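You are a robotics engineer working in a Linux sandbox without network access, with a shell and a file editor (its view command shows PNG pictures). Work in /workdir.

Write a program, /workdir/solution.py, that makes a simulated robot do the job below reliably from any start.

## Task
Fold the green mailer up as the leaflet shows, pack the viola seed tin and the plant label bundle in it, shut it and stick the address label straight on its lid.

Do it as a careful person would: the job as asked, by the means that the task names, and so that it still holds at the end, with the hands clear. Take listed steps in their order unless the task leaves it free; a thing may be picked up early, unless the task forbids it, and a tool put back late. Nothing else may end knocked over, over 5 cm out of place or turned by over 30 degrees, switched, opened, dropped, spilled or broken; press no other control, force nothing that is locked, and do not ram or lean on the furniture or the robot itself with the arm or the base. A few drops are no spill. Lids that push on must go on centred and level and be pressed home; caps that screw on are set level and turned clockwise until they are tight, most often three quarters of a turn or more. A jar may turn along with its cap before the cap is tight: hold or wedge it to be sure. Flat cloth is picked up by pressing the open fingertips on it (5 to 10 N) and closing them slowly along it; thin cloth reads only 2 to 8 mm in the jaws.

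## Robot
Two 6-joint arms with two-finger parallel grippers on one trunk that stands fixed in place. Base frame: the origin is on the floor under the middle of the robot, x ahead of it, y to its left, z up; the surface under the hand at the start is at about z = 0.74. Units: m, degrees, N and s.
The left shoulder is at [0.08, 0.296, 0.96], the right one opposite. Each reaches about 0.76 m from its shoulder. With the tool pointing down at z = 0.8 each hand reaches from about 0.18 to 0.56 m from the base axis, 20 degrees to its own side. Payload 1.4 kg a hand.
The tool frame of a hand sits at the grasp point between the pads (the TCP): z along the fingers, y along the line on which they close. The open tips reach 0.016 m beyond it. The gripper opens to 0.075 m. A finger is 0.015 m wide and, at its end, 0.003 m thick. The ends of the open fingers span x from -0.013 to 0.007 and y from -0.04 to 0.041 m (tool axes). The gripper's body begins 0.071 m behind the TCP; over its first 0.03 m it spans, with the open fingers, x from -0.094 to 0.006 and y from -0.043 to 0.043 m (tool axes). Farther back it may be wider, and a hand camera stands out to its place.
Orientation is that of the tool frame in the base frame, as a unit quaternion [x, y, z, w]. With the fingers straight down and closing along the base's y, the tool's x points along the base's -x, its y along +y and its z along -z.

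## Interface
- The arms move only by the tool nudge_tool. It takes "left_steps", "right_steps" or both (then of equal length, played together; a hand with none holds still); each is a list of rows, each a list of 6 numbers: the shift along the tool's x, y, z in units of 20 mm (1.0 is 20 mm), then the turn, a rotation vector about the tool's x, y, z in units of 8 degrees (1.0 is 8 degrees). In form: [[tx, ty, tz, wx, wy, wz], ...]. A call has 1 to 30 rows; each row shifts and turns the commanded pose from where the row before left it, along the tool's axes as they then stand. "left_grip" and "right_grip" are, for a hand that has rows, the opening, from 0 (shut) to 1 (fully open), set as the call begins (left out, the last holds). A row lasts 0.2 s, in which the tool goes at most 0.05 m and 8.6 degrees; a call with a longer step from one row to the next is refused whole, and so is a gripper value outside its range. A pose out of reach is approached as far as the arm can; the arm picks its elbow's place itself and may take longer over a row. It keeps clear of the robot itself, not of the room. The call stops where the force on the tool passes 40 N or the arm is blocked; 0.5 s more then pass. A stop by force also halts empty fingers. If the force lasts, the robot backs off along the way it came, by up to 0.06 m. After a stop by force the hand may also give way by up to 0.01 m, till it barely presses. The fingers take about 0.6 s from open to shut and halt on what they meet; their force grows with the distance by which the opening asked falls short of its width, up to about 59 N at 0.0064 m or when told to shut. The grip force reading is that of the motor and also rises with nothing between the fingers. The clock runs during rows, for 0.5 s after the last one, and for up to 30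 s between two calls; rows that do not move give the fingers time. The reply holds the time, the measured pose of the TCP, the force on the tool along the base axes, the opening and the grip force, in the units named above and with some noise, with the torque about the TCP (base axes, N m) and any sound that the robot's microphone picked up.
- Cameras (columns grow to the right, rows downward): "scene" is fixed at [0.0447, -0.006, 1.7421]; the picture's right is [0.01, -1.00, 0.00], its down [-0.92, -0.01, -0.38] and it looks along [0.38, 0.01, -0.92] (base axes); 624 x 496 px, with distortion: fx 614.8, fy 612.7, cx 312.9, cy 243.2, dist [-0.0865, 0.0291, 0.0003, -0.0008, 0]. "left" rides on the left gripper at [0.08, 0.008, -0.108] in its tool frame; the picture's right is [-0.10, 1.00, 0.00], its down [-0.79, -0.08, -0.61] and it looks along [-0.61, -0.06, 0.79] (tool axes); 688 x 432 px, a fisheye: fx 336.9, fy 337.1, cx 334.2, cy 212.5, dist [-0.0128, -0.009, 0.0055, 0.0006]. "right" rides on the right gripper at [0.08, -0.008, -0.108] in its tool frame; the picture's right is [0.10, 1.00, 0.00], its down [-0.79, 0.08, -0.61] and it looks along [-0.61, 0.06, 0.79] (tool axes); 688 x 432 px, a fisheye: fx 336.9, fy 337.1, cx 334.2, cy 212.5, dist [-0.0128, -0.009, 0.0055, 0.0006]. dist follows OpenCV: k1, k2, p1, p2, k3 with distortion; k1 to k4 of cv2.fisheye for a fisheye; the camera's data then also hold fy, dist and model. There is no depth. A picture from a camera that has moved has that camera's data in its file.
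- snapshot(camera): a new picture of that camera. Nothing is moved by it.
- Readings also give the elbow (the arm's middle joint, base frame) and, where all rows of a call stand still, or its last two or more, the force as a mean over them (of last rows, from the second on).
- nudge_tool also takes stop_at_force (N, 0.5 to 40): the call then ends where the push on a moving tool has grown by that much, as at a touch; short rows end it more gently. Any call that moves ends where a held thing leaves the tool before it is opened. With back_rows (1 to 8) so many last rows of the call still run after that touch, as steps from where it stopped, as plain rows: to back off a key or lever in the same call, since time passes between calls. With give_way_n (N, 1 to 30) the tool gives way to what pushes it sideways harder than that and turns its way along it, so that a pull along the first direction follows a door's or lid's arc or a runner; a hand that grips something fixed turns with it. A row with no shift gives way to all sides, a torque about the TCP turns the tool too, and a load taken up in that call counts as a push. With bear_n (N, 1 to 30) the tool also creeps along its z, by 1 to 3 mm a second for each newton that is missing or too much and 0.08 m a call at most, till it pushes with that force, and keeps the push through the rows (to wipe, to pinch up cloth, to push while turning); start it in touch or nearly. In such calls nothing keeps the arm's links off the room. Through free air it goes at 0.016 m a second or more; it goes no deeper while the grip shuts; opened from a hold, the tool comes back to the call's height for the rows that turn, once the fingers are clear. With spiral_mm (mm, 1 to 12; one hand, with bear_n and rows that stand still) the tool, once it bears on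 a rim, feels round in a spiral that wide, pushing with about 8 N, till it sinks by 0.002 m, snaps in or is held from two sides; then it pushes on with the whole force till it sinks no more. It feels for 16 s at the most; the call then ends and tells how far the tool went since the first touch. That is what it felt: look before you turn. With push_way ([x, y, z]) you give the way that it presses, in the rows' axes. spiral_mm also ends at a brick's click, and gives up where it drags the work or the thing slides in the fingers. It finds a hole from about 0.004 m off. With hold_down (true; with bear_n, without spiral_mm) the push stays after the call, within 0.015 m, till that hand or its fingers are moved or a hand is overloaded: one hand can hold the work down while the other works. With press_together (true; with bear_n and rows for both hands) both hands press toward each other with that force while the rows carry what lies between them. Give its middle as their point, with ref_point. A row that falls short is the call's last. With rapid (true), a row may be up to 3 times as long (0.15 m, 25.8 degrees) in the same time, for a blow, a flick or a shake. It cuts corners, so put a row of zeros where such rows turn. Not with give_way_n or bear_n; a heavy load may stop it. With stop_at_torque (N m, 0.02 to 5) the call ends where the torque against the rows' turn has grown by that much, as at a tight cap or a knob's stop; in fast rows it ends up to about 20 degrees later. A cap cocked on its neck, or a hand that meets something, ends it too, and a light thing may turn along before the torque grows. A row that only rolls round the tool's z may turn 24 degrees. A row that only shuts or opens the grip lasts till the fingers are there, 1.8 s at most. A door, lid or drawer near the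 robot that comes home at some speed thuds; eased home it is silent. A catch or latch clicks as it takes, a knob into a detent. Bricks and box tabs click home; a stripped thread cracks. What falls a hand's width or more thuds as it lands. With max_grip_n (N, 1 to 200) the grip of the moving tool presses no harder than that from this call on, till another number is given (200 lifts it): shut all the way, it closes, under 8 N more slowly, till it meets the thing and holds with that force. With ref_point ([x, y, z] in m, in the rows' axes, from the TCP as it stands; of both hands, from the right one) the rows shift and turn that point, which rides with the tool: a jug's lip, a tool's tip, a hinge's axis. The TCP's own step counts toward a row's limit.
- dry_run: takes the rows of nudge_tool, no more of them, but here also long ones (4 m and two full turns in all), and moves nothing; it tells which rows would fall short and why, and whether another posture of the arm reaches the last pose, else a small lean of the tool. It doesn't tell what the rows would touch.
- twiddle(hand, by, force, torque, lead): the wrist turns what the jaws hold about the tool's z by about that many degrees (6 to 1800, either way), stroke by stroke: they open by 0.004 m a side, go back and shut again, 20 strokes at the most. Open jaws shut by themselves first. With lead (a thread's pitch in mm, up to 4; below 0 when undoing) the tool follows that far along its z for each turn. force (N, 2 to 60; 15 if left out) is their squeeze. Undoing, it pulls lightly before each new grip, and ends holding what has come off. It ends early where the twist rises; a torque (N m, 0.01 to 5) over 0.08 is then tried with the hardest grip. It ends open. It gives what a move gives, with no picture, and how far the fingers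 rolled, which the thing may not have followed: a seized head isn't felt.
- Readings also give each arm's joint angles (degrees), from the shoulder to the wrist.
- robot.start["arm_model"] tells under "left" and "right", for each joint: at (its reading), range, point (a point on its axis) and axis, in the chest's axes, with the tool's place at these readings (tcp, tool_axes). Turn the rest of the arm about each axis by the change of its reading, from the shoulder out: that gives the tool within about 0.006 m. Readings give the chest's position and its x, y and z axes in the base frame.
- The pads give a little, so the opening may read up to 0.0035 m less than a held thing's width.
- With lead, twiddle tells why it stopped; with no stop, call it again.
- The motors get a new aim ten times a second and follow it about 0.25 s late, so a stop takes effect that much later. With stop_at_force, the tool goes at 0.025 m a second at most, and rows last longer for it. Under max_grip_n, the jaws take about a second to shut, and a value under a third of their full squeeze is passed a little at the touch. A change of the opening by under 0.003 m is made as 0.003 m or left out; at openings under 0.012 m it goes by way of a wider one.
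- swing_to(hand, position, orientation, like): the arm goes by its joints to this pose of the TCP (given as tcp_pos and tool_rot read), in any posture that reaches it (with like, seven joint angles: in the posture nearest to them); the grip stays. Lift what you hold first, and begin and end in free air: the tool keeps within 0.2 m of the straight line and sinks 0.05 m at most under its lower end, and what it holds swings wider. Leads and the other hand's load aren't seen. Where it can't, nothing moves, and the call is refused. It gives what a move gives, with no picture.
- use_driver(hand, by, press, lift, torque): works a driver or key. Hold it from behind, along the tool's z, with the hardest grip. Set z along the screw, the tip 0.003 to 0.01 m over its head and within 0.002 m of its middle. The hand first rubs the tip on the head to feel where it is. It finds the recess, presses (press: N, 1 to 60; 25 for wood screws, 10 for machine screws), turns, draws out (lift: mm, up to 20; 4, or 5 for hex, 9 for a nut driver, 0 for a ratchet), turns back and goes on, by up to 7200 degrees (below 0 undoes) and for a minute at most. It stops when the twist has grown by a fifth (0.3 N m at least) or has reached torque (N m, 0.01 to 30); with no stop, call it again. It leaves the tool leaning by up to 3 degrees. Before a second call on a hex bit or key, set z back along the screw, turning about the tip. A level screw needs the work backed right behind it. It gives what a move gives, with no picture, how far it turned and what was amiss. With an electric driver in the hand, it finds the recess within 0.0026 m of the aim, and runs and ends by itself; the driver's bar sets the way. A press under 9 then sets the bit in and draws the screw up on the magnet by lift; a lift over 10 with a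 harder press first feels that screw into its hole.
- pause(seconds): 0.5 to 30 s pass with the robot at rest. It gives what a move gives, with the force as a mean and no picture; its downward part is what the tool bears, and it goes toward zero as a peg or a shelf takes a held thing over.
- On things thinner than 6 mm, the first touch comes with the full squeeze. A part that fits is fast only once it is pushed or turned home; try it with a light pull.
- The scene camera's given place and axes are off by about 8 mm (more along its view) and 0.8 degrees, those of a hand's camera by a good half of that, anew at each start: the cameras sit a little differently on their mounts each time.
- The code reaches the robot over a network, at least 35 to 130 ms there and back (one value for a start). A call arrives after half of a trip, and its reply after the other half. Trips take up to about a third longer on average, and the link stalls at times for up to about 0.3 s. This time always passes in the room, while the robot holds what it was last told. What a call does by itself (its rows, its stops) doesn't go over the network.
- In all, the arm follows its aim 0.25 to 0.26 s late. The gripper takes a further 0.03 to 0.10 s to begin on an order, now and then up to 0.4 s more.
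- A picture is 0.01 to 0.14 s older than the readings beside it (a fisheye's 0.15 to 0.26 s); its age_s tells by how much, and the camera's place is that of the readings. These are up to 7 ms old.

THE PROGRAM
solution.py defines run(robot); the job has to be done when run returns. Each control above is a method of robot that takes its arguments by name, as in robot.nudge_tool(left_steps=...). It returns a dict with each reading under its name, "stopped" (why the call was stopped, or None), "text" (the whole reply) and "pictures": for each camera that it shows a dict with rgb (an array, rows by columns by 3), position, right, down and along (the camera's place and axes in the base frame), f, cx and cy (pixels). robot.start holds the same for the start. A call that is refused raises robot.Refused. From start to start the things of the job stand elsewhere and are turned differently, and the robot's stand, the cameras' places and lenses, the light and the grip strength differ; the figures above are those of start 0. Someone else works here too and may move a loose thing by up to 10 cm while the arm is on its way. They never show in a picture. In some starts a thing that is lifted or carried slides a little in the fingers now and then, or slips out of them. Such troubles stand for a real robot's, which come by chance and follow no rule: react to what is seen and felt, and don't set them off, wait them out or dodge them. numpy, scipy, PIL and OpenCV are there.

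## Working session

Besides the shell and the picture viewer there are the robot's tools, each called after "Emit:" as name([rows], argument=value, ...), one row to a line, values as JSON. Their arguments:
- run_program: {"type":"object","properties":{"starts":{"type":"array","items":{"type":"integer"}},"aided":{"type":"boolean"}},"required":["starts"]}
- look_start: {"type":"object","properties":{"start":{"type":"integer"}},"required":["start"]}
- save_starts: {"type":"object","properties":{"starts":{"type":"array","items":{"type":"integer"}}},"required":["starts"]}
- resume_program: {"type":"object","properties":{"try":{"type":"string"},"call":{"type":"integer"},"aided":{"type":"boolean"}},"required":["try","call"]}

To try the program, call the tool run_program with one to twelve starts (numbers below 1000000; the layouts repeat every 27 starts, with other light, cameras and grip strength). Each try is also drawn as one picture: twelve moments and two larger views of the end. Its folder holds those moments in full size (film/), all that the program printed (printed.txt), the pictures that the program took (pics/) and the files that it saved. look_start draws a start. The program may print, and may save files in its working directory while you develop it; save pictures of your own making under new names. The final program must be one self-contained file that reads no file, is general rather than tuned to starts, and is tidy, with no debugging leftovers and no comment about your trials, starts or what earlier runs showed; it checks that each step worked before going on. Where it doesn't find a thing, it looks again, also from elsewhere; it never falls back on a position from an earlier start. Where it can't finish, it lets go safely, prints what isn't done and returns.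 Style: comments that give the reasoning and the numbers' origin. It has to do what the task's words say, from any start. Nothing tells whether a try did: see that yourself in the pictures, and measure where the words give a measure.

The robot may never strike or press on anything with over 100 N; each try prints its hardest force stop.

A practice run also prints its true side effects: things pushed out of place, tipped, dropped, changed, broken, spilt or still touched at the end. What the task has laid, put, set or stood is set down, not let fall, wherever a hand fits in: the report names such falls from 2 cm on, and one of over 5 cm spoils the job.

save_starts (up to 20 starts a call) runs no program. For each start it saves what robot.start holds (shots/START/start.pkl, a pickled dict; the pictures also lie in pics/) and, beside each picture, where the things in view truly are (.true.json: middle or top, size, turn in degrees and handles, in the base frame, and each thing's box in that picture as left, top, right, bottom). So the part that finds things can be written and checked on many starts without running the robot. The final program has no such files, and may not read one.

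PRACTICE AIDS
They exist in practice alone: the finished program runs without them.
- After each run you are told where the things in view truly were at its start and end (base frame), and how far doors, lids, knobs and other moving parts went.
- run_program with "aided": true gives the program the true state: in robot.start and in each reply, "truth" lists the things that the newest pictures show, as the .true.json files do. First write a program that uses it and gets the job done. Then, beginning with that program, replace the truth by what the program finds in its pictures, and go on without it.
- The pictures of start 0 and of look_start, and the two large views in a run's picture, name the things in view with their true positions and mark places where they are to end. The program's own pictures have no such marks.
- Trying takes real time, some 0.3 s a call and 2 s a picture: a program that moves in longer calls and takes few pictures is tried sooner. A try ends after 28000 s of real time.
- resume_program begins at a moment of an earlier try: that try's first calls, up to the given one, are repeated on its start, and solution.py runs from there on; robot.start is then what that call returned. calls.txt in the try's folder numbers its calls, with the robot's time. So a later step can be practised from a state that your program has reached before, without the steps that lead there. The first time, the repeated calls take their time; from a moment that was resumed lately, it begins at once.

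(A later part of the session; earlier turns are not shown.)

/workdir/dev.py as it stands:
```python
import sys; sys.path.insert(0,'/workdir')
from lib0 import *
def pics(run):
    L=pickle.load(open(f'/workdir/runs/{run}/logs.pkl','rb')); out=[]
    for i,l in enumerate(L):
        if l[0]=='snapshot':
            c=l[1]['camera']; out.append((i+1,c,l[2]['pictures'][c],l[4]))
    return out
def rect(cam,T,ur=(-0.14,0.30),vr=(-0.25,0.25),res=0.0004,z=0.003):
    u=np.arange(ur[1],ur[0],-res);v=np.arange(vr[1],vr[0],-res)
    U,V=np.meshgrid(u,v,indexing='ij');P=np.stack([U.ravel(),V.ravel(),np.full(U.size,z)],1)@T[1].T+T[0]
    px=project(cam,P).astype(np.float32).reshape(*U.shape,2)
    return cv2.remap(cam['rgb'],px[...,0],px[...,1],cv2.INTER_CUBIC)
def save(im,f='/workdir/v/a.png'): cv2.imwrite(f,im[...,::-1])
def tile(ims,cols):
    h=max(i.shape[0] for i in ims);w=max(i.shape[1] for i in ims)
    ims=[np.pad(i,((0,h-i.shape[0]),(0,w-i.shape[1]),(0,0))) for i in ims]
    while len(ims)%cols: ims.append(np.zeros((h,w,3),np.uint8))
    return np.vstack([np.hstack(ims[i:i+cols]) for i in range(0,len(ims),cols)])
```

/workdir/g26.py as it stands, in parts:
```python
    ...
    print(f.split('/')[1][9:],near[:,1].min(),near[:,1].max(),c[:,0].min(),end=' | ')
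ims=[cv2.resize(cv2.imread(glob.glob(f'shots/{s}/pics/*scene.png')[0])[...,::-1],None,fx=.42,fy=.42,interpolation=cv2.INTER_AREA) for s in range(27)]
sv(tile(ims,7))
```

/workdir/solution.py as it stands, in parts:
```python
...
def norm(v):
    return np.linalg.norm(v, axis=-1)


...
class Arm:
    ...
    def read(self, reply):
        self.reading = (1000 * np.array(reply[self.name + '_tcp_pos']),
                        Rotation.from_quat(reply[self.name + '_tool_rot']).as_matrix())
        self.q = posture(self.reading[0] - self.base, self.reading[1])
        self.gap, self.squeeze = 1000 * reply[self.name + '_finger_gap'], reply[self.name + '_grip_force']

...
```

View /workdir/v/packed154.png

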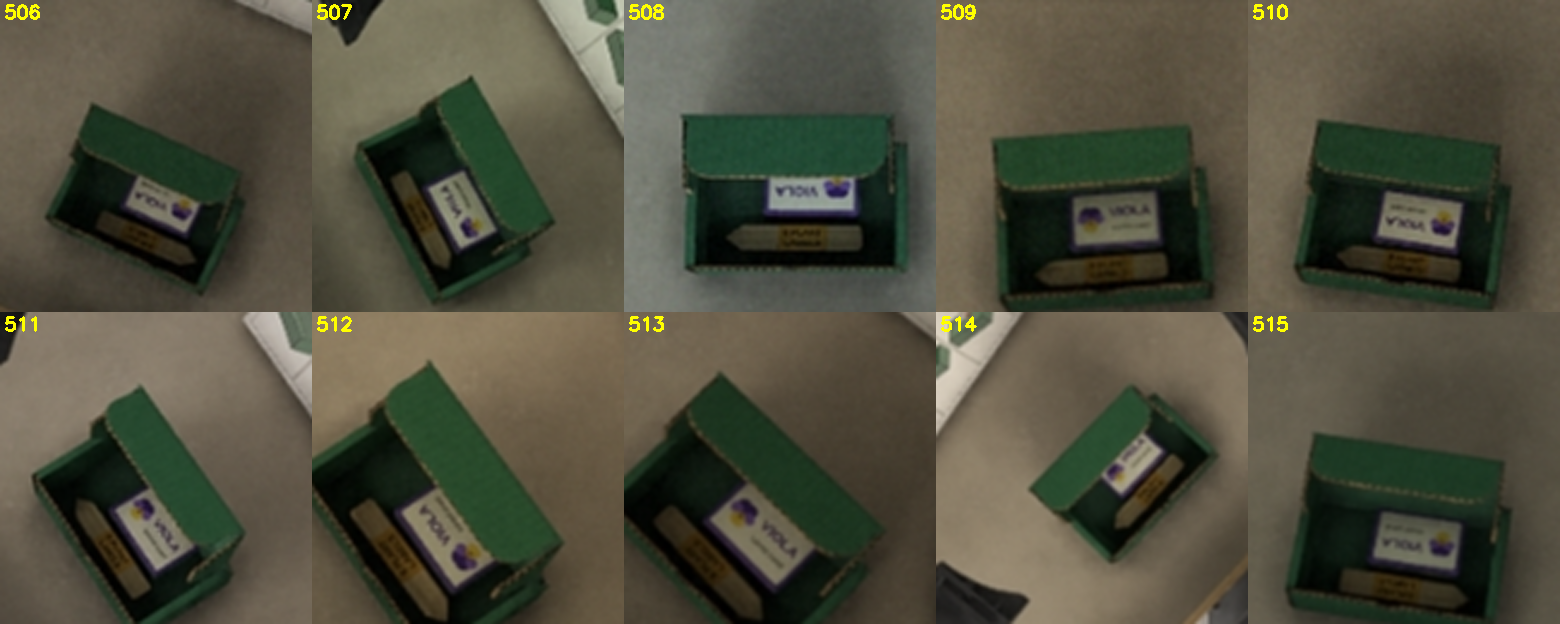

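```bash
cd /workdir && cat > w20.py <<'E'
import glob,os
from dev import *
ims=[]
for d in sorted(glob.glob('/workdir/runs/154_*')):
    fs=sorted(glob.glob(d+'/pics/*scene.png'),key=lambda f:int(os.path.basename(f).split('_')[0]))
    im=cv2.imread(fs[-1])[...,::-1]
    g=(im[...,1].astype(int)*2-im[...,0]*1.3-im[...,2]*1.1>12).astype(np.uint8);n,l,st,c=cv2.connectedComponentsWithStats(cv2.morphologyEx(cv2.morphologyEx(g,cv2.MORPH_OPEN,np.ones((3,3))),cv2.MORPH_CLOSE,np.ones((9,9))))
    k=1+st[1:,4].argmax();x,y=st[k,0]+st[k,2]/2,st[k,1]+st[k,3]/2
    t=cv2.getRectSubPix(np.ascontiguousarray(im),(160,160),(float(x),float(y)))
    t=cv2.resize(t,None,fx=2,fy=2,interpolation=cv2.INTER_CUBIC);cv2.putText(t,d.split('start')[1],(4,18),0,0.6,(255,255,0),2);ims.append(t)
save(tile(ims,5))
E
python w20.py && cp v/a.png v/end154.png
python - <<'E'
import numpy as np
# start: label x,y,yaw ; right outer wall ; left outer wall (from the run's report)
D={506:((420,-17,-88),(425,-86),(416,101)),507:((369,1,-86),(374,-72),(358,115)),508:((415,-17,-90),(415,-88),(417,99)),509:((411,-31,-88),(410,-102),(408,85)),
510:((411,-24,-91),(410,-98),(414,89)),511:((421,-31,-88),(419,-106),(410,81)),512:((388,3,-84),(398,-67),(378,119)),513:((406,-8,-90),(402,-81),(403,106)),
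514:((356,-49,-91),(360,-123),(363,64)),515:((364,-17,-93),(364,-90),(373,96))}
for s,(l,r,f) in D.items():
    r,f=np.array(r,float),np.array(f,float);v=(f-r)/np.linalg.norm(f-r);u=np.array([v[1],-v[0]]);d=np.array(l[:2])-(r+f)/2
    print(s,'skew %.1f'%(l[2]-np.degrees(np.arctan2(-v[1],-v[0]))),'u %.0f v %.0f'%(d@u,d@v))
E
cmp solution.py runs/154_start515/solution.py && echo same file
```

```text
506 skew -0.8 u -2 v -24
507 skew -0.9 u 1 v -21
508 skew 0.6 u -1 v -23
509 skew 1.4 u 2 v -23
510 skew 0.2 u -1 v -20
511 skew -0.8 u 6 v -19
512 skew -0.1 u -2 v -23
513 skew 0.3 u 4 v -20
514 skew -0.1 u -5 v -20
515 skew -0.2 u -4 v -20
same file
```

View /workdir/v/end154.png

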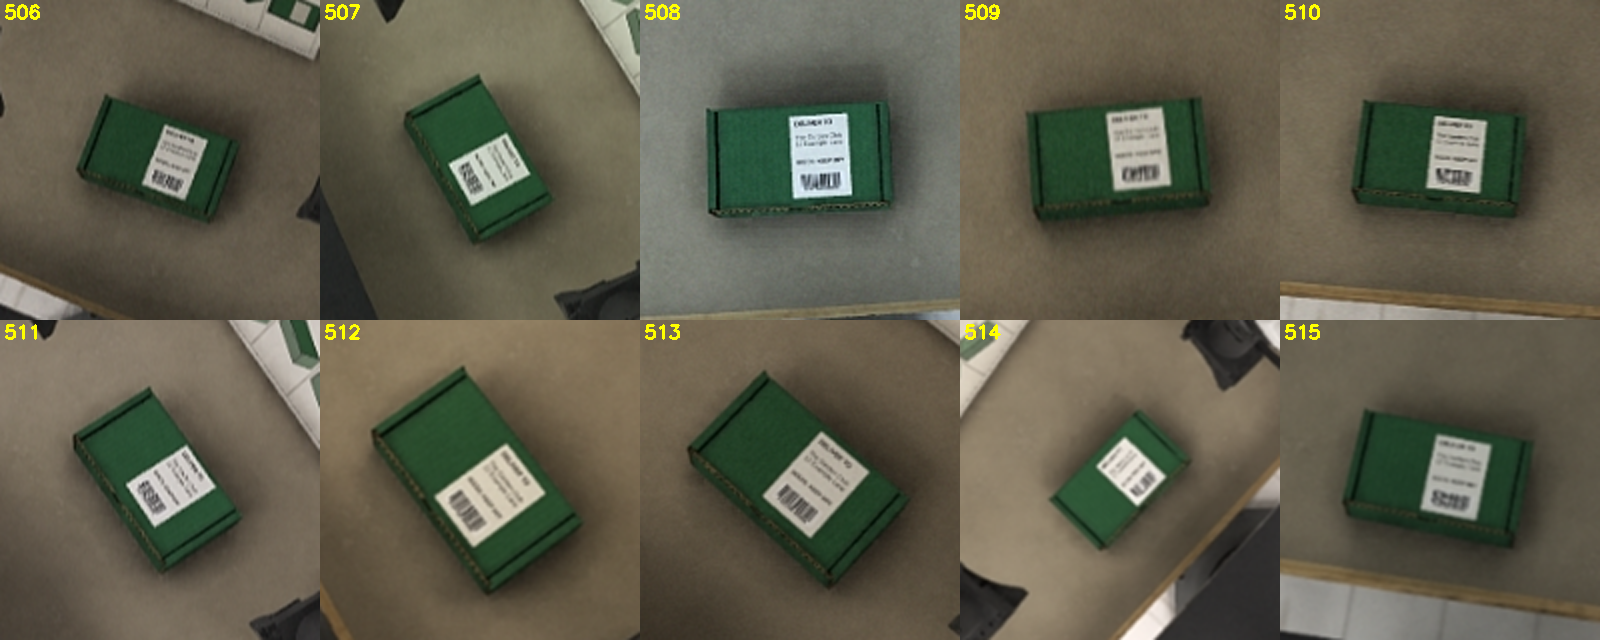

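View /workdir/runs/154_start511/film.png

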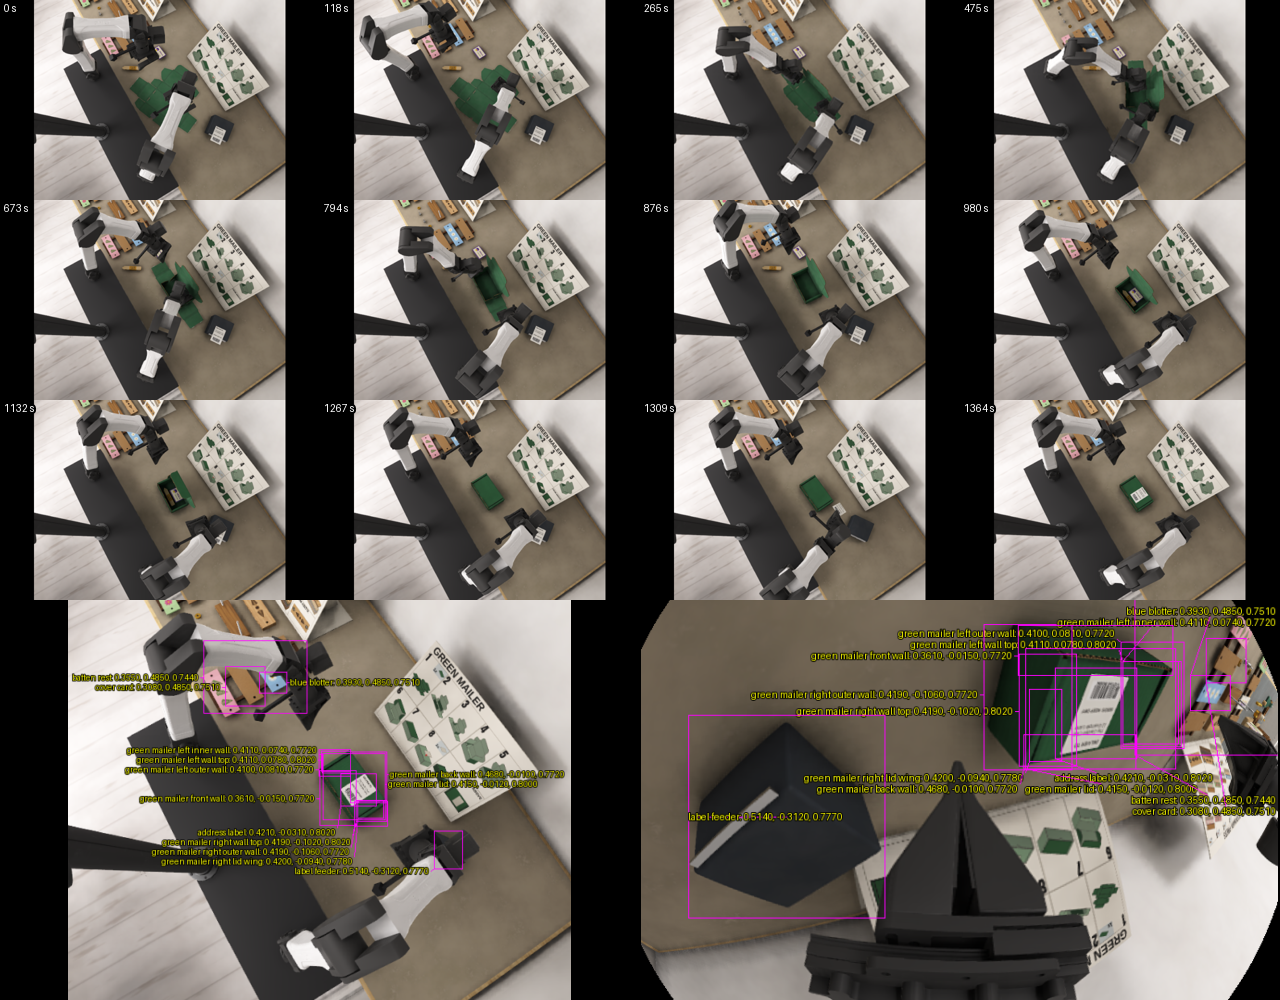

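```bash
cd /workdir && head -5 runs/154_start510/calls.txt | cut -c1-200; for d in runs/154_start5*; do echo "== $d"; grep -iE "stop|leant|thud|slip|fell|drop" $d/calls.txt | cut -c1-170 | head -6; done; ls runs/154_start510/pics | head -4; cmp solution.py old/solution_2242.py && python -c "import ast;ast.parse(open('solution.py').read());print('ok')"
```

```text
1 1.1 s swing_to
2 2.0 s swing_to
3 2.1 s snapshot
4 4.9 s nudge_tool
5 5.0 s snapshot
== runs/154_start506
== runs/154_start507
== runs/154_start508
== runs/154_start509
== runs/154_start510
== runs/154_start511
== runs/154_start512
== runs/154_start513
== runs/154_start514
== runs/154_start515
000_left.json
000_left.png
000_right.json
000_right.png
ok
```

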